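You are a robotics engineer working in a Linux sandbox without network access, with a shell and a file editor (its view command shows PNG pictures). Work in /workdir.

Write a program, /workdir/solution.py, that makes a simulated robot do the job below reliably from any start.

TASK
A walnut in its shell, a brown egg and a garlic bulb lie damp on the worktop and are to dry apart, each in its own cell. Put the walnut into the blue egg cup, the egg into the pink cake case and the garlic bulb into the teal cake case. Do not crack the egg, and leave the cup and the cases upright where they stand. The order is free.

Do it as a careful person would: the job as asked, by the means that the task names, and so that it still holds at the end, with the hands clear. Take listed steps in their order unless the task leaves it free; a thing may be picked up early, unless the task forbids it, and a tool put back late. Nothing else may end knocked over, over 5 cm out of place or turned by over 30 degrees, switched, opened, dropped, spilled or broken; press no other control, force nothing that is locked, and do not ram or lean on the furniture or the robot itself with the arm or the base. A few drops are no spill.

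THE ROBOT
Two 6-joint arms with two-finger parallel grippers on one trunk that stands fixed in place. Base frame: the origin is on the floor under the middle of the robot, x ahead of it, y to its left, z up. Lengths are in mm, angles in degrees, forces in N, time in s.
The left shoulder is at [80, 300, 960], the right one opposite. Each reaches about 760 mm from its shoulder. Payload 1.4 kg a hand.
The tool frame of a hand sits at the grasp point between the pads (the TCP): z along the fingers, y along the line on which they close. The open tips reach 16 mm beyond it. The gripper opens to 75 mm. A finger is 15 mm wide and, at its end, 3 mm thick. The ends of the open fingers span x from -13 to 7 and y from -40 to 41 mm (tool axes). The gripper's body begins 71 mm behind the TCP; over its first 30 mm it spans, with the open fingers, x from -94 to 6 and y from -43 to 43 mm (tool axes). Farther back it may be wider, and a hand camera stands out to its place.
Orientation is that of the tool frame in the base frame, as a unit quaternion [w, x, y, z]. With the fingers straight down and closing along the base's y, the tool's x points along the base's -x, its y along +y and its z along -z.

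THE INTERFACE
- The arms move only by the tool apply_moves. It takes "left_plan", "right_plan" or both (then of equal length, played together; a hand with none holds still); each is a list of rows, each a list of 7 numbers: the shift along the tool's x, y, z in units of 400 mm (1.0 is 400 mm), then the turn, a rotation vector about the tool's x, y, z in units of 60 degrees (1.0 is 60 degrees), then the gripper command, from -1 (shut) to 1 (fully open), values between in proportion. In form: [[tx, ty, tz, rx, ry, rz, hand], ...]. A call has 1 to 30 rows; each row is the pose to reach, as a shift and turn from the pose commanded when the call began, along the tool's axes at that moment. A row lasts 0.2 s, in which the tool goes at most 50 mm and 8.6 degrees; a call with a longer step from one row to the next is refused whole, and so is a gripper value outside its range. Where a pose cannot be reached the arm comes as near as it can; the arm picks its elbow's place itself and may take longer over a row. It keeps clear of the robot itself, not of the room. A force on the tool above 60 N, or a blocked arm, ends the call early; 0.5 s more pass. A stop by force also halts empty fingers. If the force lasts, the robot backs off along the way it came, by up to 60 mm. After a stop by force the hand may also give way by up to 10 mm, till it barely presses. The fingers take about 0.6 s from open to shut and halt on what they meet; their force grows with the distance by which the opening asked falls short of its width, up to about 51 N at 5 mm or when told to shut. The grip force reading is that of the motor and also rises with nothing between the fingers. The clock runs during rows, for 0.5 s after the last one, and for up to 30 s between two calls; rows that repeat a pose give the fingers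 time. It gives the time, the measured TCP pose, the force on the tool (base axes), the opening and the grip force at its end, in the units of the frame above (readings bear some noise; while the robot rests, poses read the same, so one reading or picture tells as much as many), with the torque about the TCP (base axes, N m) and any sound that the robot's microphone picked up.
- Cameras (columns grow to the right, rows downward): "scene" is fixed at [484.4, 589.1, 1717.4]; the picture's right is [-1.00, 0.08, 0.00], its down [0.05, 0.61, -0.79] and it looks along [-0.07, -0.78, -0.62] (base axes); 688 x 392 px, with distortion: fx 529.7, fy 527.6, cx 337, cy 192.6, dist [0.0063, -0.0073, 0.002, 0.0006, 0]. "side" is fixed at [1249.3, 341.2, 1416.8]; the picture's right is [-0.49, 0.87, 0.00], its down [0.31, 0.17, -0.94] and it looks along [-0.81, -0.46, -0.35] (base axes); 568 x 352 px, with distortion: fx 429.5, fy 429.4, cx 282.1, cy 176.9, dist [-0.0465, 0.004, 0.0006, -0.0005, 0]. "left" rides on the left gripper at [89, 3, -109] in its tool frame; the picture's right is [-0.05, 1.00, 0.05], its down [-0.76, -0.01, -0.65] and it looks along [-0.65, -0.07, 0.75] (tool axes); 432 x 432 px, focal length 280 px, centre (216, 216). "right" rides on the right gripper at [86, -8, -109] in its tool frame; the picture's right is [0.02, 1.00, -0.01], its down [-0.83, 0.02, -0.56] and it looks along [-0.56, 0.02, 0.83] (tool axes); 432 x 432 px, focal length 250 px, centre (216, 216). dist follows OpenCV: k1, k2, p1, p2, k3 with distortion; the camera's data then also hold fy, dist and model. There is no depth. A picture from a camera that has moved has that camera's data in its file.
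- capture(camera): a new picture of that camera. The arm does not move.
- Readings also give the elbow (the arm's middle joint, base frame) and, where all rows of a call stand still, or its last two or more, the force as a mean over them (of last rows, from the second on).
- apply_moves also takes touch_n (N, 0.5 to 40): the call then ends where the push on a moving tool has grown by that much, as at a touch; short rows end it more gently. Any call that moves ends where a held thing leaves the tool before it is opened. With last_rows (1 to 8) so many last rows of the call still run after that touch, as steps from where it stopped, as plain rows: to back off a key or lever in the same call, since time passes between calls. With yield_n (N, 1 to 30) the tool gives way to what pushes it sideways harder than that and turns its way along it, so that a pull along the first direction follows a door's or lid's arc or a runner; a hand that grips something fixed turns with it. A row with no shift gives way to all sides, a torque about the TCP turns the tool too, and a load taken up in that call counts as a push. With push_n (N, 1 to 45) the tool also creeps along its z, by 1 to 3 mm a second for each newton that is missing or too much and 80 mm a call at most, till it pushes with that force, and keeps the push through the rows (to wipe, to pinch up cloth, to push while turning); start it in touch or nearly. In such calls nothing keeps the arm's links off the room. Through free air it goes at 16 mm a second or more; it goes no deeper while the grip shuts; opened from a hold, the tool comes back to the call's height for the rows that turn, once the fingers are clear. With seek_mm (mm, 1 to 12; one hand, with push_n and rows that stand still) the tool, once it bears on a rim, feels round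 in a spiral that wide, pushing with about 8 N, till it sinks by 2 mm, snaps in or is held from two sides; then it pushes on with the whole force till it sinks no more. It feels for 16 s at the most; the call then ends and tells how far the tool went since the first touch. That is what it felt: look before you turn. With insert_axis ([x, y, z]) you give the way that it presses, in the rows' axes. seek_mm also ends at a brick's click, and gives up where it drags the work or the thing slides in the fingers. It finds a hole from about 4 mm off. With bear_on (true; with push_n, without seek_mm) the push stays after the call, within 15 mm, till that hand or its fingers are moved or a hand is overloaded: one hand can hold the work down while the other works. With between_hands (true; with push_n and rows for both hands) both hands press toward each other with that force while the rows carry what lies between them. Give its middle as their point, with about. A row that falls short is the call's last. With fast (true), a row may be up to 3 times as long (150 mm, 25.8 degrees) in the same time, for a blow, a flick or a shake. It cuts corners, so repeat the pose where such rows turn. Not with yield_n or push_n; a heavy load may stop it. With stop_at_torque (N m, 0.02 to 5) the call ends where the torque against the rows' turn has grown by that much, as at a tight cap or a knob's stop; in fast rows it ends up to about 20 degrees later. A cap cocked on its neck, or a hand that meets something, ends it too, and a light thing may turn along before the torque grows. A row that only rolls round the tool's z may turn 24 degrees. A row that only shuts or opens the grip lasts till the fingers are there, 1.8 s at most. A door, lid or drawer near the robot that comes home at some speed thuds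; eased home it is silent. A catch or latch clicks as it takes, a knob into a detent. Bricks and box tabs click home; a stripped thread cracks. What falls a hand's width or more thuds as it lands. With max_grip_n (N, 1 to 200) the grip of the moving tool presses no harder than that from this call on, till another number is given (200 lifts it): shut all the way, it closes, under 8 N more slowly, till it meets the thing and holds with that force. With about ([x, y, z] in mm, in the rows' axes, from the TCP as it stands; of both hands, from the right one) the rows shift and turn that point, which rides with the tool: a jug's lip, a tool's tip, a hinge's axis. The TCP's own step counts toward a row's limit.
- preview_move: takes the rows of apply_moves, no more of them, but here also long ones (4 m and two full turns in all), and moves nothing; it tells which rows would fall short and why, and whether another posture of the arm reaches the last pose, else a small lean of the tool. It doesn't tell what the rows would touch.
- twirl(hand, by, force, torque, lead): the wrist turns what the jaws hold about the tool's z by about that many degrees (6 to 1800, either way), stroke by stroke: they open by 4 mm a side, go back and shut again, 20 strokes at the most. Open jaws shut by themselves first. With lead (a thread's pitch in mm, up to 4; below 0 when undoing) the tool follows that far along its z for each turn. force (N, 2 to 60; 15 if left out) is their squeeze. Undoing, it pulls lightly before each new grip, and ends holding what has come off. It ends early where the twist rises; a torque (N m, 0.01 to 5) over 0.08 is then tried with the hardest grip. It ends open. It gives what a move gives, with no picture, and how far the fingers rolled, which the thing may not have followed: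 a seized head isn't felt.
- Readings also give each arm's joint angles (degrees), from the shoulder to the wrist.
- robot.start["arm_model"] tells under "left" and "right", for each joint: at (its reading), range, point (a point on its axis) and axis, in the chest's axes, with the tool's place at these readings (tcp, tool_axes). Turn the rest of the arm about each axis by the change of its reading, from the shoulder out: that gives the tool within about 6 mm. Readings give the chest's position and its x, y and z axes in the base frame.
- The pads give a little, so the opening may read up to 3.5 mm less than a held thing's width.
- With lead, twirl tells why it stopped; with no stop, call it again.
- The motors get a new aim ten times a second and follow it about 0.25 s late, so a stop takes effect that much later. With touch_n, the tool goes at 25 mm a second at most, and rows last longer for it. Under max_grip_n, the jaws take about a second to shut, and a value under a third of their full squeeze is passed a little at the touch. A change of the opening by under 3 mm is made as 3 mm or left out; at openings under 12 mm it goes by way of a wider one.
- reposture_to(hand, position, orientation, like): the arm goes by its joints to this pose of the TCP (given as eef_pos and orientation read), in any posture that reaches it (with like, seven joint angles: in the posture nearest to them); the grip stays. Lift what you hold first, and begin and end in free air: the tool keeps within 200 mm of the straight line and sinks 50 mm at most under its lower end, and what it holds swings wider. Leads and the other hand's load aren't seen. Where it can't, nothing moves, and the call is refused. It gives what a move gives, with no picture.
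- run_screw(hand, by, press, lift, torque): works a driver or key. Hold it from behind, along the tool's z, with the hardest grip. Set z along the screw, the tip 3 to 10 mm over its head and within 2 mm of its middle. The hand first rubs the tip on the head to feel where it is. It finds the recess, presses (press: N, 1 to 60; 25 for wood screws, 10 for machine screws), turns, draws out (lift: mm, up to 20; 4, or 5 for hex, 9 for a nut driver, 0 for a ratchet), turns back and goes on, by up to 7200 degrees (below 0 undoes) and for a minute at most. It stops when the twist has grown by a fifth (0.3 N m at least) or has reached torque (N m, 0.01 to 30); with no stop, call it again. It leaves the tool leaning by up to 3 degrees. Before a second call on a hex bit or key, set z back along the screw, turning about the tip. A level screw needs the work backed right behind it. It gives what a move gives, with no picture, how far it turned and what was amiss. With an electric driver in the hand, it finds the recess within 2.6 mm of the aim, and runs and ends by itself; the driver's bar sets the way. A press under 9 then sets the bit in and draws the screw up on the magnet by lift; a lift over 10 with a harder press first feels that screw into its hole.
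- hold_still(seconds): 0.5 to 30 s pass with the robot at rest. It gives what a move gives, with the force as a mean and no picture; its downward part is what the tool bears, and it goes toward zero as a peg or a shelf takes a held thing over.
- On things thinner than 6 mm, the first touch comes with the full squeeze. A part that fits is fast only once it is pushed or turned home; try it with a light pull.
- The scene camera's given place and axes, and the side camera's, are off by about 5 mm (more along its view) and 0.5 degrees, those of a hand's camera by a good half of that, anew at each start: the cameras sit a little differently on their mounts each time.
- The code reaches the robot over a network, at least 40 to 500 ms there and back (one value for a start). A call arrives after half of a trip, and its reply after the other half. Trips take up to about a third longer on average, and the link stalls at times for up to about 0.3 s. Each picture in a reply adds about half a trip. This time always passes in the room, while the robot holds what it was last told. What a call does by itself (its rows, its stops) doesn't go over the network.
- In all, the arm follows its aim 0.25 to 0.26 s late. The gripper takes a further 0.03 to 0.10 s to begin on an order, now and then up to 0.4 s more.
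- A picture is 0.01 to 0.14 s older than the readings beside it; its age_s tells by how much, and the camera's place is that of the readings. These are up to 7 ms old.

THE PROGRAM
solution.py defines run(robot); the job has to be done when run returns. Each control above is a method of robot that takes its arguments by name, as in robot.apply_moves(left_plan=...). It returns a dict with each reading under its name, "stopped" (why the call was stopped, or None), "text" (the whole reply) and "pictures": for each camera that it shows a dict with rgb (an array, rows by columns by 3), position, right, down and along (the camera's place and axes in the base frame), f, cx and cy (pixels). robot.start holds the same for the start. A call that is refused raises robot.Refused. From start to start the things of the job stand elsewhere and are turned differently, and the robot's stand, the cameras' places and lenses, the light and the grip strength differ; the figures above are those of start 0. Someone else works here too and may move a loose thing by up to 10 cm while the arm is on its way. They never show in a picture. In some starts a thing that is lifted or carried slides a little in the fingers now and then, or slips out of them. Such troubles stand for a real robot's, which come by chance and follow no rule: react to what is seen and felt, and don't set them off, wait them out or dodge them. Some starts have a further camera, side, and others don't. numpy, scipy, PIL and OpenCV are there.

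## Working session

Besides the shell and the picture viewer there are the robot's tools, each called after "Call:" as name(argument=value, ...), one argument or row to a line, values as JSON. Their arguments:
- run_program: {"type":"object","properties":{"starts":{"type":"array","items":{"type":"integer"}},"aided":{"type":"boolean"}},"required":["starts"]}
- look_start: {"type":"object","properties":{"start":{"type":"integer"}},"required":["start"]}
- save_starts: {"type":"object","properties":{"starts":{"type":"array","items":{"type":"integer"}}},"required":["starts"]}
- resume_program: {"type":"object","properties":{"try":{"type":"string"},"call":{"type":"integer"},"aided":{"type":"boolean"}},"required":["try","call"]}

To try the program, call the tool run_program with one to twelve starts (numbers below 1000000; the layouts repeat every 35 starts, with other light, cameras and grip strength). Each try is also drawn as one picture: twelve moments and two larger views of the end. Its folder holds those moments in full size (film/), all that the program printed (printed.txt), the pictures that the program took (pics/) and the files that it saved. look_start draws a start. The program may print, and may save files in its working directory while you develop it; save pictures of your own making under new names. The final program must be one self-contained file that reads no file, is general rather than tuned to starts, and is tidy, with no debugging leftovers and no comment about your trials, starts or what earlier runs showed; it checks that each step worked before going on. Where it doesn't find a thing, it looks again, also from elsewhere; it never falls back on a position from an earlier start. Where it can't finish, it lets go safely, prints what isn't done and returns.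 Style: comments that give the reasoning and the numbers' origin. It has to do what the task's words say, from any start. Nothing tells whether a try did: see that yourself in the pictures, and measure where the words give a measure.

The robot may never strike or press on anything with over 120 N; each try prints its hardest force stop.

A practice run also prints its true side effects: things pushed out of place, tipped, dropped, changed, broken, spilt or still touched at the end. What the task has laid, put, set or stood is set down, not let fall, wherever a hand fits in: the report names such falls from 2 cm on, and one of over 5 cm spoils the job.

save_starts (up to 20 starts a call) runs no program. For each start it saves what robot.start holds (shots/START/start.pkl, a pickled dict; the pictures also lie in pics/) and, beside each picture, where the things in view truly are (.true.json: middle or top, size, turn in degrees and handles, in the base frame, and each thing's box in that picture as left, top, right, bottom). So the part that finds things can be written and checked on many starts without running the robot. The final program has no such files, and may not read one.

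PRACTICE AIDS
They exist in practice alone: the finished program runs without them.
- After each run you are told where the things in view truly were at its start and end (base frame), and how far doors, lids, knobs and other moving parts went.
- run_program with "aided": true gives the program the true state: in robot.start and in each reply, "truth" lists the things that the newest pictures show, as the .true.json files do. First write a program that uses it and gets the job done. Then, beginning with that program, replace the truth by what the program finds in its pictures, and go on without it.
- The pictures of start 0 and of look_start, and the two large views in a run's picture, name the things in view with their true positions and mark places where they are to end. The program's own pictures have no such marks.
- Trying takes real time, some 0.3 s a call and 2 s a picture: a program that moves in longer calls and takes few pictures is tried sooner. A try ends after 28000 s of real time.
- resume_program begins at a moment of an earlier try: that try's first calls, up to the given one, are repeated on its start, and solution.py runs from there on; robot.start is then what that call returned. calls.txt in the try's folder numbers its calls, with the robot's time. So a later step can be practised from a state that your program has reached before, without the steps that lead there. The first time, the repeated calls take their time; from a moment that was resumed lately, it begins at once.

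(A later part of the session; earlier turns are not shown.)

```bash
cd /workdir && cut -c1-190 runs/009_start2/out.txt | sed -n 1,200p | grep -v "  path" | head -90
```

```text
0 VIEW 1 scene wbepgt table 905.8 [ 0.   0.   0.7 -0.1 -0.1 -0. ] {'pink case': array([ 392.7, -150.3]), 'teal case': array([ 653. , -354.1]), 'blue cup': array([548.4,  74. ]), 'egg': array
0 VIEW 2 side w.e.gt table 905.3 [-1.6  0.   1.8  0.   0.2  0.5]  
6 VIEW 3 scene wbepgt table 905.5 [-1.7  0.1  1.9  0.   0.2  0.5]  
6 VIEW 4 side w.epgt table 909.3 [-1.7 -0.2  1.5  0.2 -0.1  0.1]  
6 PLAN look teal case right r 600 [  0.6  31.4 -70.5  15.    0.  124.6] slope -29 w 75.0 strain [0.] gaps [88.8 63.8] q [  3.7  40.9  43.   64.9   3.2 -65.3] 0.0s
10 VIEW 5 right ....gt table 908.9 [ 0.5  0.2  0.4  1.1  0.2 -5.9]  
10 PLAN look garlic right r 478 [  0.3  28.2  -8.5  14.1   0.  128.3] slope -4 w 75.0 strain [0.] gaps [120.7  90.8] q [-4.8 20.7 65.5 64.1  0.2 -2.2] 0.0s
13 VIEW 6 right ..e.gt table 910.4 [ 1.  -0.4  0.5  2.   1.2 -6.6]  
13 PLAN grasp garlic right r 476 [-0.6 32.2 -0.6 -1.   0.   6. ] slope 0 w 46.9 strain [0.] gaps [ 8.7 83.9] q [-6.6 25.3 86.7 33.7 -0.7  6.5] 0.1s
14 VIEW 7 right ....g. table 909.6 [-0.4  0.8  2.5  0.8  1.  -6.9]  rlic@597,-327,18/26
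14 PLAN grasp garlic right r 482 [-0.5 32.   0.  -1.   0.   6. ] slope 0 w 46.3 strain [0.] gaps [ 8.6 83.7] q [-5.2 25.6 82.7 35.4 -0.7  7.3] 0.0s
15   settle err [-4.4 -4.7  2.7] Fz -1.8 rlic@596,-327,18/29
17   settle err [-1.6 -0.4  2.8] Fz -0.4 
17 VIEW 8 right ....gt table 909.3 [ 0.3 -0.7  2.5 -0.9  0.5 -6.9] {'garlic': array([ 580.6, -331.7])} 
17 PRINT the garlic moved as the hand came down
21   settle err [ 0.8  1.1 -0.4] Fz -3.0 
23 VIEW 9 scene wbepgt table 909.8 [ 0.5 -0.5  1.5  0.5  1.1 -6.7]  
23 VIEW 10 side w.epgt table 909.0 [ 0.4 -0.4  1.6  0.2  0.9 -6.8]  
23 PLAN look teal case right r 607 [  0.7  31.3 -77.1  14.9   0.  123.6] slope -30 w 75.0 strain [0.] gaps [86.9 46.4] q [  3.1  41.   42.2  64.3   2.4 -65.2] 0.0s
26 VIEW 11 right ....gt table 908.9 [ 0.7  0.2  1.4 -0.2  0.9 -6.7]  
26 PLAN look garlic right r 533 [  0.2  28.1 -33.1  13.7   0.  125.9] slope -15 w 75.0 strain [0.] gaps [110.3  87.4] q [ -0.3  35.5  43.7  71.6   1.  -23.1] 0.0s
29 VIEW 12 right ..e.gt table 908.9 [ 0.7 -0.1  1.3  0.7  0.6 -7.1]  
29 PLAN grasp garlic right r 530 [ 0.6 33.2 -0.1 -1.   0.   6.1] slope 0 w 46.6 strain [0.] gaps [ 8.7 36.7] q [-3.8 37.4 68.  39.6 -1.1  6.3] 0.1s
31 VIEW 13 right ....gt table 909.2 [ 0.6 -0.2  1.1  1.2  0.6 -7.1]  
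31 PLAN grasp garlic right r 528 [-0.2 31.5 -0.2 -1.   0.   6. ] slope 0 w 46.6 strain [0.] gaps [ 8.7 36.3] q [-3.7 38.6 65.4 42.4 -0.4  7.1] 0.0s
31   settle err [-3.   0.3  2.5] Fz -0.3 
34   settle err [-0.9  0.1 -2.1] Fz -1.5 
34 VIEW 14 right ....g. table 909.5 [ 0.7 -0.3  1.   1.4  0.6 -7.1]  
36   settle err [1.3 0.1 4.4] Fz 2.3 
36 VIEW 15 right ....g. table 909.6 [ 0.7 -0.4  1.   1.5  0.7 -7. ]  
38   settle err [ 0.4  0.3 -1.2] Fz -2.6 
41   fingers (0,) 36.7 14.3 tcp [ 583.2 -329.1   22.3] rlic@596,-328,20/33
43   settle err [-0.   0.3 -2.4] Fz -1.2 rlic@586,-327,39/32
43   load [-1.4 -0.   2.9] 36.7
43 VIEW 16 right ...... table 909.6 [ 0.7 -0.4  1.   1.5  0.7 -7. ]  
43 PLAN release teal case right r 601 [ 0.3 40.3 33.3 14.8  0. ] slope 21 w 41.7 strain [0.] gaps [14.7  1.2] q [-6.2 49.4 48.7 39.5 -2.5 37.9] 0.1s
45   load [ 1.1 -0.   3.8] 36.7
45 VIEW 17 right .....t table 910.0 [ 0.6  0.   0.9  1.3  0.9 -6.8]  rlic@647,-335,72/30
45 PLAN release teal case right r 600 [-3.6 40.9  1.3 14.9  0.6] slope 1 w 41.7 strain [0.] gaps [24.6  1.2] q [-3.2 50.5 45.  41.4  1.9 11.3] 0.0s
48   settle err [-1.6 -0.9  0. ] Fz -5.3 rlic@660,-332,56/38
48   load [ 1.1 -0.   3.8] 36.7
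48 VIEW 18 right ...... table 910.0 [ 0.6  0.   0.9  1.3  0.9 -6.8]  rlic@660,-332,57/39
49   settle err [-1.1 -0.8 -0.3] Fz 0.1 rlic@666,-333,40/40
50   fingers (41.7,) 41.3 0.0 tcp [ 656.4 -330.    40.9] rlic@667,-331,23/39 case@669,-329,16/1
53   settle err [ 3.1  0.4 -2.6] Fz 4.3 
53 VIEW 19 right ...... table 910.0 [ 0.6  0.   0.9  1.3  0.9 -6.8]  
53   FILLED right garlic True 1.0
53 PLAN look pink case right r 382 [  0.1  28.  -15.7  11.1   0.  124.9] slope -7 w 75.0 strain [0.] gaps [108.   86.9] q [28.3 -1.8 93.9 57.6  0.5 -6.5] 0.0s
56 VIEW 20 right ..ep.. table 909.6 [ 0.5 -0.2  0.8  1.   1.1 -6.9]  
56 PLAN look egg right r 547 [ -0.2  28.3 -46.7  15.    0.  118.2] slope -20 w 75.0 strain [0.] gaps [99.3 76.6] q [ 18.9  37.8  42.7  69.2   1.8 -34.6] 0.0s
58 VIEW 21 right w.e... table 910.0 [ 0.5 -0.2  0.9  1.1  0.5 -7.1]  
58 PLAN grasp egg right r 548 [ 2.1 32.7 -0.5 -1.1  0.   6. ] slope 0 w 45.9 strain [0.] gaps [ 8.3 62.5] q [13.5 42.9 58.8 43.9 -1.8  4.8] 0.1s
60 VIEW 22 right w.e... table 910.1 [ 0.5 -0.2  0.9  1.1  0.6 -7.1]  
60 PLAN grasp egg right r 548 [ 2.3 31.9 -1.7 -1.   0.   6. ] slope -1 w 45.9 strain [0.] gaps [ 8.1 64.2] q [13.7 44.  56.6 45.8 -1.9  3.3] 0.0s
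61   settle err [-2.2 -1.8 -0.6] Fz -5.0 
63   settle err [ 0.6 -0.9  1.9] Fz -1.6 
63 VIEW 23 right w.e... table 909.6 [ 0.4 -0.3  1.   1.   0.6 -6.9]  
65   settle err [-0.5  0.2  0.6] Fz 2.2 
65 VIEW 24 right ..e... table 908.8 [ 0.3 -0.3  1.2  0.9  0.7 -6.9]  
66   settle err [-0.8 -0.6  0.9] Fz 1.9 
69   fingers (0,) 41.0 10.5 tcp [ 587.2 -165.9   23. ] egg@597,-163,21/0
72   settle err [-1.6 -0.4 -1.2] Fz 1.9 egg@585,-166,40/0
72   load [-3.3 -0.   6.2] 41.0
72 VIEW 25 right w..... table 908.9 [ 0.3 -0.2  1.2  1.   0.7 -6.9]  egg@585,-166,41/0
72 PLAN release pink case right r 383 [ 2.  30.9 23.1 17.2  0. ] slope 12 w 46.0 strain [0.] gaps [21.3  1.2] q [ 22.3   4.8 108.1  34.5  -3.5  25.5] 0.1s
75   load [-3.3 -0.   5.7] 41.0
75 VIEW 26 right ...p.. table 909.0 [ 0.4 -0.1  0.8  0.7  0.9 -6.9]  egg@399,-140,74/13
75 PLAN release pink case right r 383 [ 0.1 31.1 21.6 17.2  0. ] slope 11 w 46.0 strain [0.] gaps [21.   1.2] q [ 22.7   4.5 108.8  34.1  -2.3  26.1] 0.0s
77   settle err [0.5 0.7 2.4] Fz 1.4 egg@404,-133,57/13
77   load [-3.7 -0.   3.9] 41.0
77 VIEW 27 right .b.... table 909.0 [ 0.4 -0.1  0.8  0.9  0.9 -7. ]  
80   settle err [-0.2 -0.2  1. ] Fz 0.0 egg@408,-131,39/12
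81   fingers (46.0,) 46.0 0.1 tcp [ 401.3 -134.5   41.4] egg@407,-131,28/20 case@410,-131,16/0
83   settle err [ 0.6  2.4 -6.1] Fz -2.2 
83 VIEW 28 right ...... table 909.0 [ 0.4 -0.1  0.8  0.9  0.9 -7. ]  
83   FILLED right egg True 1.0
83 PLAN look blue cup right r 628 [  0.8  33.1 -86.8  10.6   0.  121. ] slope -33 w 75.0 strain [0.] gaps [89.2 82. ] q [ 43.5  41.9  42.5  60.8   2.3 -75.4] 0.0s
88 VIEW 29 right .b.... table 908.7 [ 0.2  0.3  1.   0.7  0.9 -6.9]  
88 PLAN look walnut right r 612 [  0.3  32.  -76.6  14.5   0.  125.2] slope -31 w 75.0 strain [0.] gaps [87. 94.] q [ 29.4  41.2  42.6  62.5   2.7 -64. ] 0.0s
90 VIEW 30 right wb.... table 908.8 [ 0.5  0.1  1.1  0.8  1.  -7.5]  
90 PLAN grasp walnut right r 611 [-16.2  40.8   5.   -0.8   0.    8.1] slope 3 w 36.4 strain [0.] gaps [ 3.  42.2] q [24.8 54.1 43.  41.6 11.  26. ] 0.1s
93 VIEW 31 right w..... table 908.8 [ 0.4 -0.1  1.   1.1  0.8 -6.9]  
93 PLAN grasp walnut right r 611 [-19.   41.1   5.   -1.    0.    8.2] slope 3 w 36.0 strain [0.] gaps [ 3.  45.8] q [25.  54.4 42.5 41.9 13.1 28.4] 0.1s
95   settle err [ 0.3 -1.4  5.2] Fz 4.7 
97   settle err [-3.5  0.5 -3.4] Fz -0.8 
97 VIEW 32 right w..... table 908.8 [ 0.3 -0.2  1.   1.1  0.9 -6.9]  
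99   settle err [ 0.3  0.3 -2.3] Fz 2.3 
99 VIEW 33 right w..... table 908.6 [ 0.4 -0.1  1.1  1.1  1.  -6.9]  
102   settle err [-0.  -0.3  0.9] Fz 0.3 
104   fingers (0,) 30.0 11.8 tcp [617.5 -63.6  18.8] lnut@630,-58,14/1
```

View /workdir/runs/009_start2/film.png

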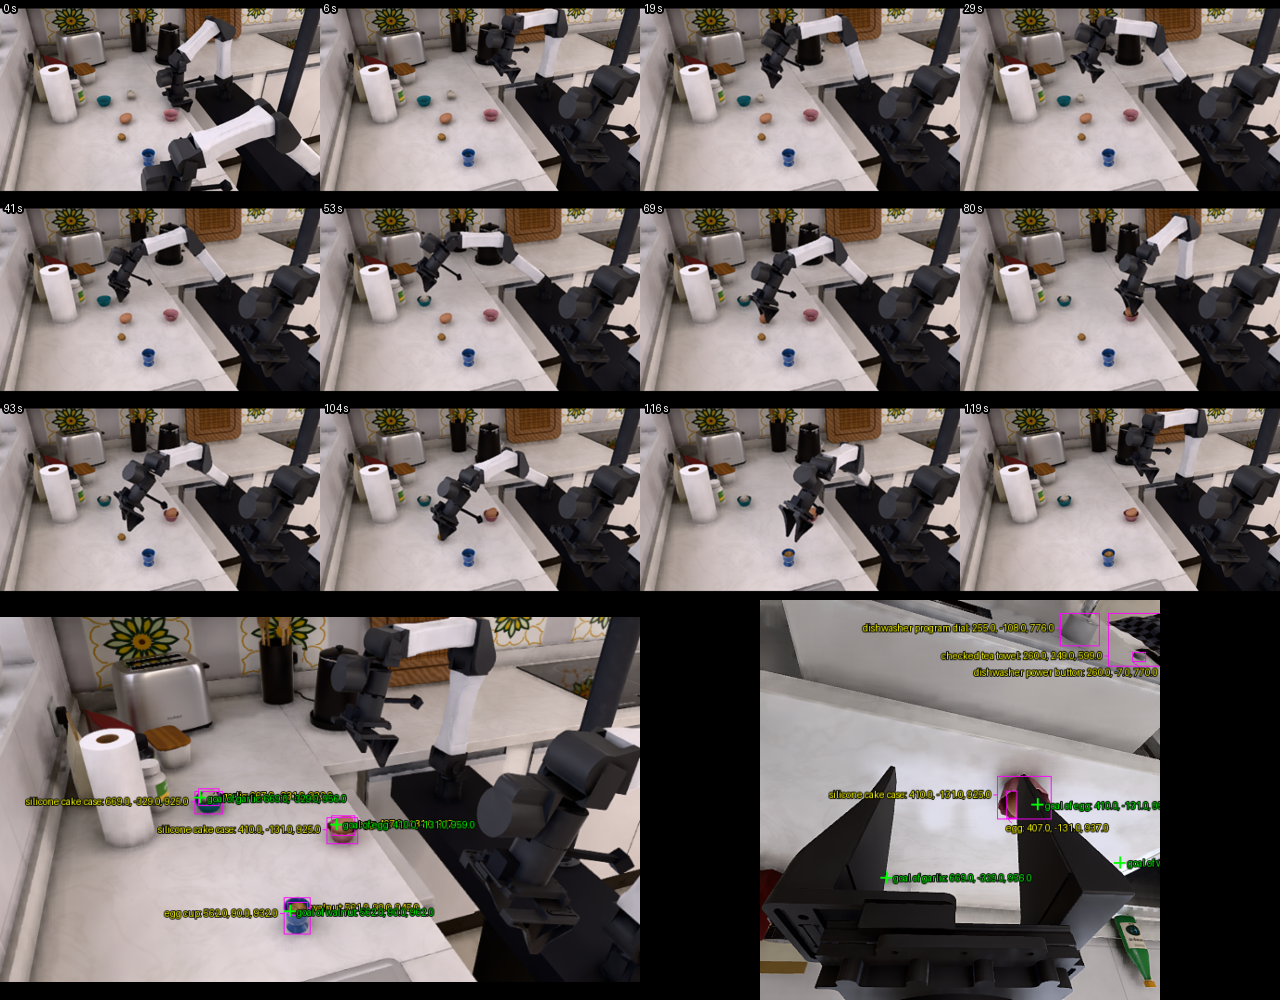

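Call:
run_program(
  starts=[3,10,14,16,23,31],
  aided=true,
)

```text
start 3: the program ran to its end; ended at 155 s after 137 calls; force stops 0; side effects: egg broken; egg cup was pushed out of place; picture: runs/010_start3/film.png
truly, at the start (base frame, mm): walnut middle [663.0, -84.0, 933.0], turned 22.0 degrees; egg cup middle [571.0, 69.0, 942.0], turned -84.0 degrees; egg middle [738.0, -74.0, 940.0], turned 165.0 degrees; silicone cake case middle [589.0, -139.0, 935.0], turned -88.0 degrees; garlic middle [570.0, -283.0, 939.0], turned 102.0 degrees; silicone cake case middle [764.0, -196.0, 935.0], turned 178.0 degrees; dishwasher start button middle [358.0, -377.0, 780.0], slid to -0.0 (shut 0.0, open 2.0); dishwasher program dial middle [357.0, -127.0, 786.0], turned to 0.0 degrees (shut 0.0, open 240.0); checked tea towel middle [413.0, 241.0, 609.0], its own corners [[418.0, 337.0, 363.0], [417.0, 145.0, 355.0], [417.0, 136.0, 539.0], [423.0, 334.0, 537.0]], 4% lying open; right sink cupboard door middle [487.0, 350.0, 510.0], turned to 0.0 degrees (shut 0.0, open 80.0); dishwasher door middle [401.0, -213.0, 477.0], turned to -0.0 degrees (shut 0.0, open 88.0)
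truly, at the end (base frame, mm): walnut middle [602.0, -24.0, 955.0], turned 63.0 degrees; egg cup middle [600.0, -22.0, 942.0], turned -37.0 degrees; egg middle [-2830.0, -364808.0, -59982.0], turned -153.0 degrees; silicone cake case middle [589.0, -139.0, 935.0], turned -88.0 degrees; garlic middle [757.0, -192.0, 943.0], turned 123.0 degrees; silicone cake case middle [759.0, -190.0, 935.0], turned -174.0 degrees; dishwasher start button middle [358.0, -377.0, 780.0], slid to -0.0 (shut 0.0, open 2.0); dishwasher program dial middle [357.0, -127.0, 786.0], turned to 0.0 degrees (shut 0.0, open 240.0); dishwasher power button middle [369.0, -27.0, 780.0], slid to -0.0 (shut 0.0, open 2.0)
truly, parts that move: dishwasher start button slides from 0 (shut) to 2 (open) mm: -0 at the start, -0 to -0 on the way, -0 at the end; dishwasher program dial turns from 0 (shut) to 240 (open) degrees: 0 at the start, 0 to 0 on the way, 0 at the end; right sink cupboard door turns from 0 (shut) to 80 (open) degrees: 0 at the start, 0 to 0 on the way, 0 at the end; dishwasher door turns from 0 (shut) to 88 (open) degrees: -0 at the start, -0 to -0 on the way, -0 at the end; dishwasher power button slides from 0 (shut) to 2 (open) mm: -0 at the start, -0 to -0 on the way, -0 at the end; kettle lid turns from 0 (shut) to 82 (open) degrees: -0 at the start, -0 to -0 on the way, -0 at the end
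the walnut is not seen in the blue cup
the right arm stopped: stopped in row 6 (right hand): the held thing left the tool; the commanded pose is now the measured one
the egg is nowhere to be seen
r exception occurred:

Traceback (most recent call last):
  File "solution.py", line 1219, in run
    try: _run(_R(robot))
         ~~~~^^^^^^^^^^^
  File "solution.py", line 1153, in run
    Job(robot).work()
    ~~~~~~~~~~~~~~~^^
  File "solution.py", line 1147, in work
    self.recover()
    ~~~~~~~~~~~~^^
  File "solution.py", line 1113, in recover
    arm.back_off(25 if arm.load else READY)
    ~~~~~~~~~~~~^^^^^^^^^^^^^^^^^^^^^^^^^^^
  File "solution.py", line 895, in back_off
    raise Setback(f"the {self.hand} hand did not come away")
<run_path>.Setback: the left hand did not come away

start 10: the program ran to its end; ended at 282 s after 233 calls; force stops 0; side effects: cake case tipped; cake case was pushed out of place; picture: runs/010_start10/film.png
truly, at the start (base frame, mm): walnut middle [572.0, 11.0, 920.0], turned -145.0 degrees; egg cup middle [572.0, -88.0, 930.0], turned -37.0 degrees; egg middle [789.0, -188.0, 926.0], turned 29.0 degrees; silicone cake case middle [569.0, -175.0, 921.0], turned 169.0 degrees; garlic middle [524.0, -325.0, 926.0], turned 121.0 degrees; silicone cake case middle [814.0, -367.0, 921.0], turned -123.0 degrees; dishwasher start button middle [386.0, -417.0, 768.0], slid to -0.0 (shut 0.0, open 2.0); dishwasher program dial middle [387.0, -167.0, 774.0], turned to 0.0 degrees (shut 0.0, open 240.0); checked tea towel middle [447.0, 201.0, 596.0], its own corners [[453.0, 297.0, 350.0], [450.0, 104.0, 342.0], [450.0, 96.0, 526.0], [458.0, 294.0, 524.0]], 4% lying open; right sink cupboard door middle [522.0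, 309.0, 497.0], turned to 0.0 degrees (shut 0.0, open 80.0); dishwasher door middle [430.0, -254.0, 464.0], turned to -0.0 degrees (shut 0.0, open 88.0)
truly, at the end (base frame, mm): walnut middle [570.0, -89.0, 942.0], turned -153.0 degrees; egg cup middle [570.0, -89.0, 930.0], turned -35.0 degrees; egg middle [571.0, -173.0, 933.0], turned 26.0 degrees; silicone cake case middle [571.0, -172.0, 921.0], turned 176.0 degrees; garlic middle [768.0, -399.0, 925.0], turned -150.0 degrees; silicone cake case middle [802.0, -387.0, 931.0], turned -134.0 degrees; dishwasher start button middle [386.0, -417.0, 768.0], slid to -0.0 (shut 0.0, open 2.0); dishwasher program dial middle [387.0, -167.0, 774.0], turned to 0.0 degrees (shut 0.0, open 240.0); dishwasher power button middle [400.0, -67.0, 768.0], slid to -0.0 (shut 0.0, open 2.0)
truly, parts that move: dishwasher start button slides from 0 (shut) to 2 (open) mm: -0 at the start, -0 to -0 on the way, -0 at the end; dishwasher program dial turns from 0 (shut) to 240 (open) degrees: 0 at the start, 0 to 0 on the way, 0 at the end; right sink cupboard door turns from 0 (shut) to 80 (open) degrees: 0 at the start, 0 to 0 on the way, 0 at the end; dishwasher door turns from 0 (shut) to 88 (open) degrees: -0 at the start, -0 to -0 on the way, -0 at the end; dishwasher power button slides from 0 (shut) to 2 (open) mm: -0 at the start, -0 to -0 on the way, -0 at the end
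the garlic is not seen in the teal case
the teal case was not where it was expected
the teal case was not where it was expected
the teal case was not where it was expected
the teal case was not where it was expected
the teal case was not where it was expected
Not done: the garlic is not in the teal case.

start 14: the program ran to its end; ended at 113 s after 118 calls; force stops 0; side effects: none; picture: runs/010_start14/film.png
truly, at the start (base frame, mm): walnut middle [734.0, -60.0, 915.0], turned 146.0 degrees; egg cup middle [481.0, 7.0, 924.0], turned -173.0 degrees; egg middle [530.0, -312.0, 920.0], turned -65.0 degrees; silicone cake case middle [515.0, -148.0, 915.0], turned 30.0 degrees; garlic middle [546.0, -459.0, 919.0], turned -23.0 degrees; silicone cake case middle [686.0, -423.0, 915.0], turned -94.0 degrees; dishwasher program dial middle [349.0, -214.0, 768.0], turned to 0.0 degrees (shut 0.0, open 240.0); dishwasher start button middle [343.0, -464.0, 762.0], slid to -0.0 (shut 0.0, open 2.0); dishwasher power button middle [365.0, -115.0, 762.0], slid to -0.0 (shut 0.0, open 2.0); checked tea towel middle [385.0, 137.0, 590.0], its own corners [[371.0, 234.0, 344.0], [411.0, 46.0, 337.0], [409.0, 34.0, 520.0], [378.0, 230.0, 518.0]], 4% lying open; right sink cupboard door middle [437.0, 258.0, 491.0], turned to 12.6 degrees (shut 0.0, open 80.0); dishwasher door middle [391.0, -301.0, 458.0], turned to -0.0 degrees (shut 0.0, open 88.0)
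truly, at the end (base frame, mm): walnut middle [480.0, 5.0, 939.0], turned -166.0 degrees; egg cup middle [480.0, 6.0, 924.0], turned -173.0 degrees; egg middle [518.0, -145.0, 928.0], turned 26.0 degrees; silicone cake case middle [515.0, -147.0, 915.0], turned 31.0 degrees; garlic middle [687.0, -423.0, 923.0], turned -11.0 degrees; silicone cake case middle [686.0, -421.0, 915.0], turned -92.0 degrees; dishwasher program dial middle [349.0, -214.0, 768.0], turned to 0.0 degrees (shut 0.0, open 240.0); dishwasher start button middle [343.0, -464.0, 762.0], slid to -0.0 (shut 0.0, open 2.0); dishwasher power button middle [365.0, -115.0, 762.0], slid to -0.0 (shut 0.0, open 2.0)
truly, parts that move: dishwasher program dial turns from 0 (shut) to 240 (open) degrees: 0 at the start, 0 to 0 on the way, 0 at the end; dishwasher start button slides from 0 (shut) to 2 (open) mm: -0 at the start, -0 to -0 on the way, -0 at the end; dishwasher power button slides from 0 (shut) to 2 (open) mm: -0 at the start, -0 to -0 on the way, -0 at the end; right sink cupboard door turns from 0 (shut) to 80 (open) degrees: 12.6 at the start, 12.6 to 12.6 on the way, 12.6 at the end; dishwasher door turns from 0 (shut) to 88 (open) degrees: -0 at the start, -0 to -0 on the way, -0 at the end

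start 16: the program ran to its end; ended at 195 s after 188 calls; force stops 0; side effects: cake case tipped; egg cup tipped; cake case was pushed out of place; egg cup was pushed out of place; picture: runs/010_start16/film.png
truly, at the start (base frame, mm): walnut middle [796.0, -49.0, 915.0], turned 3.0 degrees; egg cup middle [736.0, 15.0, 924.0], turned 175.0 degrees; egg middle [716.0, -125.0, 921.0], turned -41.0 degrees; silicone cake case middle [538.0, -129.0, 916.0], turned -150.0 degrees; garlic middle [586.0, -316.0, 920.0], turned -136.0 degrees; silicone cake case middle [789.0, -308.0, 916.0], turned 178.0 degrees; dishwasher start button middle [424.0, -383.0, 763.0], slid to -0.0 (shut 0.0, open 2.0); dishwasher program dial middle [411.0, -133.0, 769.0], turned to 0.0 degrees (shut 0.0, open 240.0); checked tea towel middle [450.0, 237.0, 591.0], its own corners [[451.0, 334.0, 345.0], [459.0, 141.0, 337.0], [459.0, 133.0, 521.0], [456.0, 331.0, 519.0]], 4% lying open; right sink cupboard door middle [519.0, 350.0, 492.0], turned to 0.0 degrees (shut 0.0, open 80.0); dishwasher door middle [459.0, -217.0, 459.0], turned to -0.0 degrees (shut 0.0, open 88.0)
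truly, at the end (base frame, mm): walnut middle [838.0, -47.0, 915.0], turned 6.0 degrees; egg cup middle [743.0, -76.0, 921.0], turned -59.0 degrees; egg middle [618.0, -82.0, 920.0], turned 114.0 degrees; silicone cake case middle [804.0, -58.0, 926.0], turned -96.0 degrees; garlic middle [785.0, -306.0, 923.0], turned -107.0 degrees; silicone cake case middle [788.0, -307.0, 916.0], turned -179.0 degrees
truly, parts that move: dishwasher start button slides from 0 (shut) to 2 (open) mm: -0 at the start, -0 to -0 on the way, -0 at the end; dishwasher program dial turns from 0 (shut) to 240 (open) degrees: 0 at the start, 0 to 0 on the way, 0 at the end; right sink cupboard door turns from 0 (shut) to 80 (open) degrees: 0 at the start, 0 to 0 on the way, 0 at the end; dishwasher door turns from 0 (shut) to 88 (open) degrees: -0 at the start, -0 to -0 on the way, -0 at the end; dishwasher power button slides from 0 (shut) to 2 (open) mm: -0 at the start, -0 to -0 on the way, -0 at the end
the egg is not seen in the pink case
the walnut is not seen in the blue cup
the pink case was not where it was expected
 exception occurred:

Traceback (most recent call last):
  File "solution.py", line 1219, in run
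    try: _run(_R(robot))
         ~~~~^^^^^^^^^^^
  File "solution.py", line 1153, in run
    Job(robot).work()
    ~~~~~~~~~~~~~~~^^
  File "solution.py", line 1147, in work
    self.recover()
    ~~~~~~~~~~~~^^
  File "solution.py", line 1113, in recover
    arm.back_off(25 if arm.load else READY)
    ~~~~~~~~~~~~^^^^^^^^^^^^^^^^^^^^^^^^^^^
  File "solution.py", line 895, in back_off
    raise Setback(f"the {self.hand} hand did not come away")
<run_path>.Setback: the right hand did not come away

start 23: the program ran to its end; ended at 138 s after 124 calls; force stops 0; side effects: none; picture: runs/010_start23/film.png
truly, at the start (base frame, mm): walnut middle [626.0, 22.0, 915.0], turned 160.0 degrees; egg cup middle [506.0, 30.0, 925.0], turned 159.0 degrees; egg middle [765.0, -89.0, 921.0], turned 89.0 degrees; silicone cake case middle [524.0, -101.0, 916.0], turned 91.0 degrees; garlic middle [476.0, -397.0, 920.0], turned -156.0 degrees; silicone cake case middle [767.0, -336.0, 916.0], turned 88.0 degrees; dishwasher start button middle [369.0, -385.0, 762.0], slid to -0.0 (shut 0.0, open 2.0); dishwasher program dial middle [375.0, -135.0, 768.0], turned to 0.0 degrees (shut 0.0, open 240.0); dishwasher power button middle [389.0, -35.0, 762.0], slid to -0.0 (shut 0.0, open 2.0); checked tea towel middle [441.0, 232.0, 591.0], its own corners [[449.0, 328.0, 345.0], [442.0, 135.0, 337.0], [442.0, 127.0, 521.0], [454.0, 325.0, 519.0]], 4% lying open; right sink cupboard door middle [518.0, 339.0, 492.0], turned to 0.0 degrees (shut 0.0, open 80.0); dishwasher door middle [416.0, -222.0, 459.0], turned to -0.0 degrees (shut 0.0, open 88.0)
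truly, at the end (base frame, mm): walnut middle [504.0, 29.0, 938.0], turned 153.0 degrees; egg cup middle [506.0, 30.0, 925.0], turned 159.0 degrees; egg middle [529.0, -101.0, 929.0], turned 59.0 degrees; silicone cake case middle [526.0, -104.0, 916.0], turned 102.0 degrees; garlic middle [768.0, -337.0, 924.0], turned -155.0 degrees; silicone cake case middle [771.0, -337.0, 916.0], turned 91.0 degrees; dishwasher start button middle [369.0, -385.0, 762.0], slid to -0.0 (shut 0.0, open 2.0); dishwasher program dial middle [375.0, -135.0, 768.0], turned to 0.0 degrees (shut 0.0, open 240.0); dishwasher power button middle [389.0, -35.0, 762.0], slid to -0.0 (shut 0.0, open 2.0)
truly, parts that move: dishwasher start button slides from 0 (shut) to 2 (open) mm: -0 at the start, -0 to -0 on the way, -0 at the end; dishwasher program dial turns from 0 (shut) to 240 (open) degrees: 0 at the start, 0 to 0 on the way, 0 at the end; dishwasher power button slides from 0 (shut) to 2 (open) mm: -0 at the start, -0 to -0 on the way, -0 at the end; right sink cupboard door turns from 0 (shut) to 80 (open) degrees: 0 at the start, 0 to 0 on the way, 0 at the end; dishwasher door turns from 0 (shut) to 88 (open) degrees: -0 at the start, -0 to -0 on the way, -0 at the end; kettle lid turns from 0 (shut) to 82 (open) degrees: -0 at the start, -0 to -0 on the way, -0 at the end

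start 31: the program ran to its end; ended at 124 s after 117 calls; force stops 0; side effects: none; picture: runs/010_start31/film.png
truly, at the start (base frame, mm): walnut middle [768.0, -69.0, 932.0], turned 34.0 degrees; egg cup middle [465.0, 86.0, 942.0], turned -171.0 degrees; egg middle [586.0, -250.0, 938.0], turned -122.0 degrees; silicone cake case middle [456.0, -205.0, 933.0], turned -63.0 degrees; garlic middle [485.0, -404.0, 937.0], turned -117.0 degrees; silicone cake case middle [601.0, -443.0, 933.0], turned 140.0 degrees; dishwasher start button middle [312.0, -405.0, 779.0], slid to -0.0 (shut 0.0, open 2.0); dishwasher program dial middle [317.0, -155.0, 785.0], turned to 0.0 degrees (shut 0.0, open 240.0); dishwasher power button middle [331.0, -56.0, 779.0], slid to -0.0 (shut 0.0, open 2.0); checked tea towel middle [382.0, 211.0, 607.0], its own corners [[389.0, 308.0, 361.0], [384.0, 115.0, 354.0], [383.0, 106.0, 537.0], [394.0, 305.0, 536.0]], 4% lying open; right sink cupboard door middle [459.0, 319.0, 509.0], turned to 0.0 degrees (shut 0.0, open 80.0); dishwasher door middle [358.0, -243.0, 475.0], turned to -0.0 degrees (shut 0.0, open 88.0)
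truly, at the end (base frame, mm): walnut middle [474.0, 94.0, 956.0], turned 30.0 degrees; egg cup middle [473.0, 94.0, 942.0], turned -170.0 degrees; egg middle [459.0, -206.0, 945.0], turned -166.0 degrees; silicone cake case middle [458.0, -207.0, 933.0], turned -64.0 degrees; garlic middle [601.0, -443.0, 940.0], turned -145.0 degrees; silicone cake case middle [602.0, -444.0, 933.0], turned 142.0 degrees; dishwasher program dial middle [317.0, -155.0, 785.0], turned to 0.0 degrees (shut 0.0, open 240.0); dishwasher power button middle [331.0, -56.0, 779.0], slid to -0.0 (shut 0.0, open 2.0); checked tea towel middle [382.0, 211.0, 607.0], its own corners [[389.0, 308.0, 361.0], [384.0, 115.0, 354.0], [383.0, 106.0, 537.0], [394.0, 305.0, 536.0]], 4% lying open
truly, parts that move: dishwasher start button slides from 0 (shut) to 2 (open) mm: -0 at the start, -0 to -0 on the way, -0 at the end; dishwasher program dial turns from 0 (shut) to 240 (open) degrees: 0 at the start, 0 to 0 on the way, 0 at the end; dishwasher power button slides from 0 (shut) to 2 (open) mm: -0 at the start, -0 to -0 on the way, -0 at the end; right sink cupboard door turns from 0 (shut) to 80 (open) degrees: 0 at the start, 0 to 0 on the way, 0 at the end; dishwasher door turns from 0 (shut) to 88 (open) degrees: -0 at the start, -0 to -0 on the way, -0 at the end
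```

```bash
cd /workdir && cut -c1-200 runs/010_start3/out.txt | grep -v "  path" | sed -n 10,110p | sed 's/ q \[.*//; s/table [0-9.]* \[[^]]*\]//'
```

```text
15 VIEW 7 right ...pgt  {'garlic': array([ 511.1, -338.1])} rlic@507,-348,24/125
15 PLAN grasp garlic right r 453 [ 0.3 30.6  0.2 -1.1  0.   5.9] slope 0 w 47.3 strain [0.] gaps [  8.9 146.6]
17 VIEW 8 right ....g.   rlic@520,-337,20/87
17 PLAN grasp garlic right r 453 [ 0.  31.7  0.5 -1.   0.   6. ] slope 0 w 47.1 strain [0.] gaps [  8.9 147. ]
19   settle err [-2.6 -0.4  0.6] Fz 0.6 
21   settle err [0.4 0.1 2.1] Fz 2.1 
21 VIEW 9 right ....g.   
23   settle err [-0.1  0.1  1.8] Fz 1.6 
23 VIEW 10 right ....g.   
25   settle err [-0.6 -0.2  0.8] Fz 2.4 
28   fingers (0,) 38.9 14.2 tcp [ 509.  -340.2   22.1] rlic@521,-337,20/87
30   settle err [ 1.2  0.1 -3. ] Fz -3.6 rlic@512,-336,40/87
30   load [-3.5  0.   3.5] 38.9
30 VIEW 11 right ......   
30 PLAN release teal case right r 710 [ 2.  64.1 28.  22.4  0.1] slope 25 w 43.9 strain [0.] gaps [1.6 1.3]
33   load [-4.3  0.   3.3] 37.6
33 VIEW 12 right .....t   rlic@749,-213,72/122
33 PLAN release teal case right r 710 [ 0.8 63.7 27.9 22.   0.3] slope 25 w 42.6 strain [0.] gaps [1.5 1.3]
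35   settle err [ 0.  -1.   3.5] Fz -1.1 rlic@763,-201,61/122
35   load [-4.3  0.   3.3] 37.2
35 VIEW 13 right .....t   
38   settle err [0.7 0.4 1.1] Fz -1.8 rlic@771,-196,50/123
40   fingers (42.2,) 42.3 0.0 tcp [ 758.  -196.7   44.5] rlic@760,-189,29/148 case@763,-192,16/0
42   settle err [ 3.6  3.1 -5.5] Fz 2.9 rlic@757,-192,24/173 case@759,-190,16/0
42 VIEW 14 right ......   
42   FILLED right garlic True 1.0
42 PLAN look blue cup right r 629 [  0.3  34.4 -84.4  13.    0.  119.2] slope -34 w 75.0 strain [0.] gaps [85.9 79.6]
47 VIEW 15 right .b....   
47 PLAN look walnut right r 638 [  0.6  35.1 -82.6  15.    0.  121.7] slope -35 w 75.0 strain [0.] gaps [78.3 49.6]
50 VIEW 16 right wbep..   
50 PLAN grasp walnut right r 637 [ 4.3 46.4  0.1 -0.7  0.   7.9] slope 0 w 32.1 strain [0.] gaps [ 4.1 11.3]
53 VIEW 17 right w.e...   
53 PLAN grasp walnut right r 636 [-1.6 46.   0.2 -0.9  0.   8. ] slope 0 w 32.0 strain [0.] gaps [ 3.9 15.4]
55   settle err [ 1.4 -3.7  2.5] Fz 1.7 
58   settle err [0.2 0.  2.5] Fz 3.0 
58 VIEW 18 right ..e...   
59   settle err [-4.1 -2.1 -0.7] Fz -2.2 
59 VIEW 19 right ......   
61   settle err [-0.3 -0.7  0.1] Fz 0.1 
64   fingers (0,) 26.9 15.6 tcp [654.4 -89.5  16.6] 
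65   settle err [ 0.4  0.6 -5.3] Fz -1.2 lnut@654,-87,30/1
65   load [-1.7 -0.   5.8] 26.9
65 VIEW 20 right ......   
65 PLAN release blue cup right r 628 [-10.4  49.2  -0.4  22.1   0. ] slope 0 w 31.9 strain [0.] gaps [46.6  1.3]
68   load [-2.  -0.   5.6] 26.9
68 VIEW 21 right .b....   lnut@561,66,76/2
68 PLAN release blue cup right r 628 [-4.6 47.7  0.2 22.5  0.1] slope 0 w 31.9 strain [0.] gaps [46.6  1.3]
72   settle err [1.  0.9 3.7] Fz -5.2 lnut@566,70,76/2
72   load [-2.  -0.   5.2] 26.9
72 VIEW 22 right .b....   lnut@566,70,75/2
74   settle err [-0.7 -0.3 -0.9] Fz -3.4 lnut@570,71,59/1
76   fingers (31.9,) 30.8 0.1 tcp [563.5  64.   60. ] lnut@570,71,36/4  cup@571,69,24/2
78   settle err [ 3.9  0.3 -5.5] Fz -0.1 lnut@557,60,76/4  cup@557,59,64/2
78 VIEW 23 right ......   
78   FILLED right walnut True 0.0
78 PLAN look blue cup right r 628 [  0.7  33.  -91.7  14.2   0.  118.4] slope -33 w 75.0 strain [0.] gaps [86.8 68.2]
82 VIEW 24 right ......   lnut@602,-24,36/69  cup@600,-22,23/0
82   FILLED right walnut True 0.0
82 PLAN look blue cup right r 628 [ 26.5  33.2 -87.8   9.7   0.  123.8] slope -33 w 75.0 strain [0.] gaps [91.2 72.9]
84 VIEW 25 right ......   
84   FILLED right walnut True 0.0
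84 PRINT the walnut is not seen in the blue cup
86   settle err [ 2.3  2.8 -4.6] Fz -2.5 
91 VIEW 26 scene ..ep..   
91   FILLED scene garlic True 1.0
91 VIEW 27 side .be...  {'blue cup': array([598.7, -23.4])} 
91   FILLED side walnut False 0.95
91   FILLED side garlic True 1.0
91 PLAN look pink case right r 551 [  0.1  28.2 -48.2   9.6   0.  121.2] slope -21 w 75.0 strain [0.] gaps [94.2 79. ]
94 VIEW 28 right ...p..   
94 PLAN look egg right r 711 [   0.8   41.7 -107.7    8.1    0.   119. ] slope -39 w 75.0 strain [0.] gaps [68.6 48.1]
97 VIEW 29 right ..e...   
97 PLAN grasp egg right r 711 [  6.9  59.7 -25.5   1.    0.    8.2] slope -22 w 54.1 strain [0.] gaps [2.3 7.3]
101 VIEW 30 right ..e...   
101 PLAN grasp egg right r 711 [  7.7  59.9 -25.6   1.4   0.    8.5] slope -22 w 54.2 strain [0.] gaps [2.6 9.3]
102   settle err [-3.1 -0.8 -0. ] Fz 1.4 
104   settle err [-1.5 -0.2  2.6] Fz -1.5 
104 VIEW 31 right ..e...   
105   settle err [-3.1  1.1  3.3] Fz -2.0 
105 VIEW 32 right ..e...   
111   settle err [0.3 0.7 2.9] Fz 3.1 
113   fingers (0,) 49.1 8.5 tcp [727.5 -80.6  25.5] egg@737,-74,21/1
118   settle err [0.2 0.  4.3] Fz -2.7 egg@728,-77,47/1
118   load [-0.3  0.   7.8] 49.1
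118 VIEW 33 right ......   
118 PLAN release pink case right r 550 [-9.4 36.4 -0.  18.3  0.2] slope 0 w 54.1 strain [0.] gaps [30.8  1.3]
121   !! heard: crash
121   !! stopped in row 6 (right hand): the held thing left the tool; the commanded pose is now the measured one
121 PRINT the right arm stopped: stopped in row 6 (right hand): the held thing left the tool; the commanded pose is now the measured one
122   fingers (0,) 11.7 0.0 tcp [656.8 -98.4  96.1] egg@-2830,-364808,-60901/66
125   settle err [ 0.3 -0.7  2.8] Fz 2.9 
128 VIEW 34 scene ......   
128   FILLED scene walnut True 0.11
128   FILLED scene garlic True 1.0
128 VIEW 35 side ......   
128   FILLED side walnut True 0.89
128   FILLED side garlic True 1.0
128 VIEW 36 scene ......   
128   FILLED scene walnut True 0.11
128   FILLED scene garlic True 1.0
128 VIEW 37 side ......   
```

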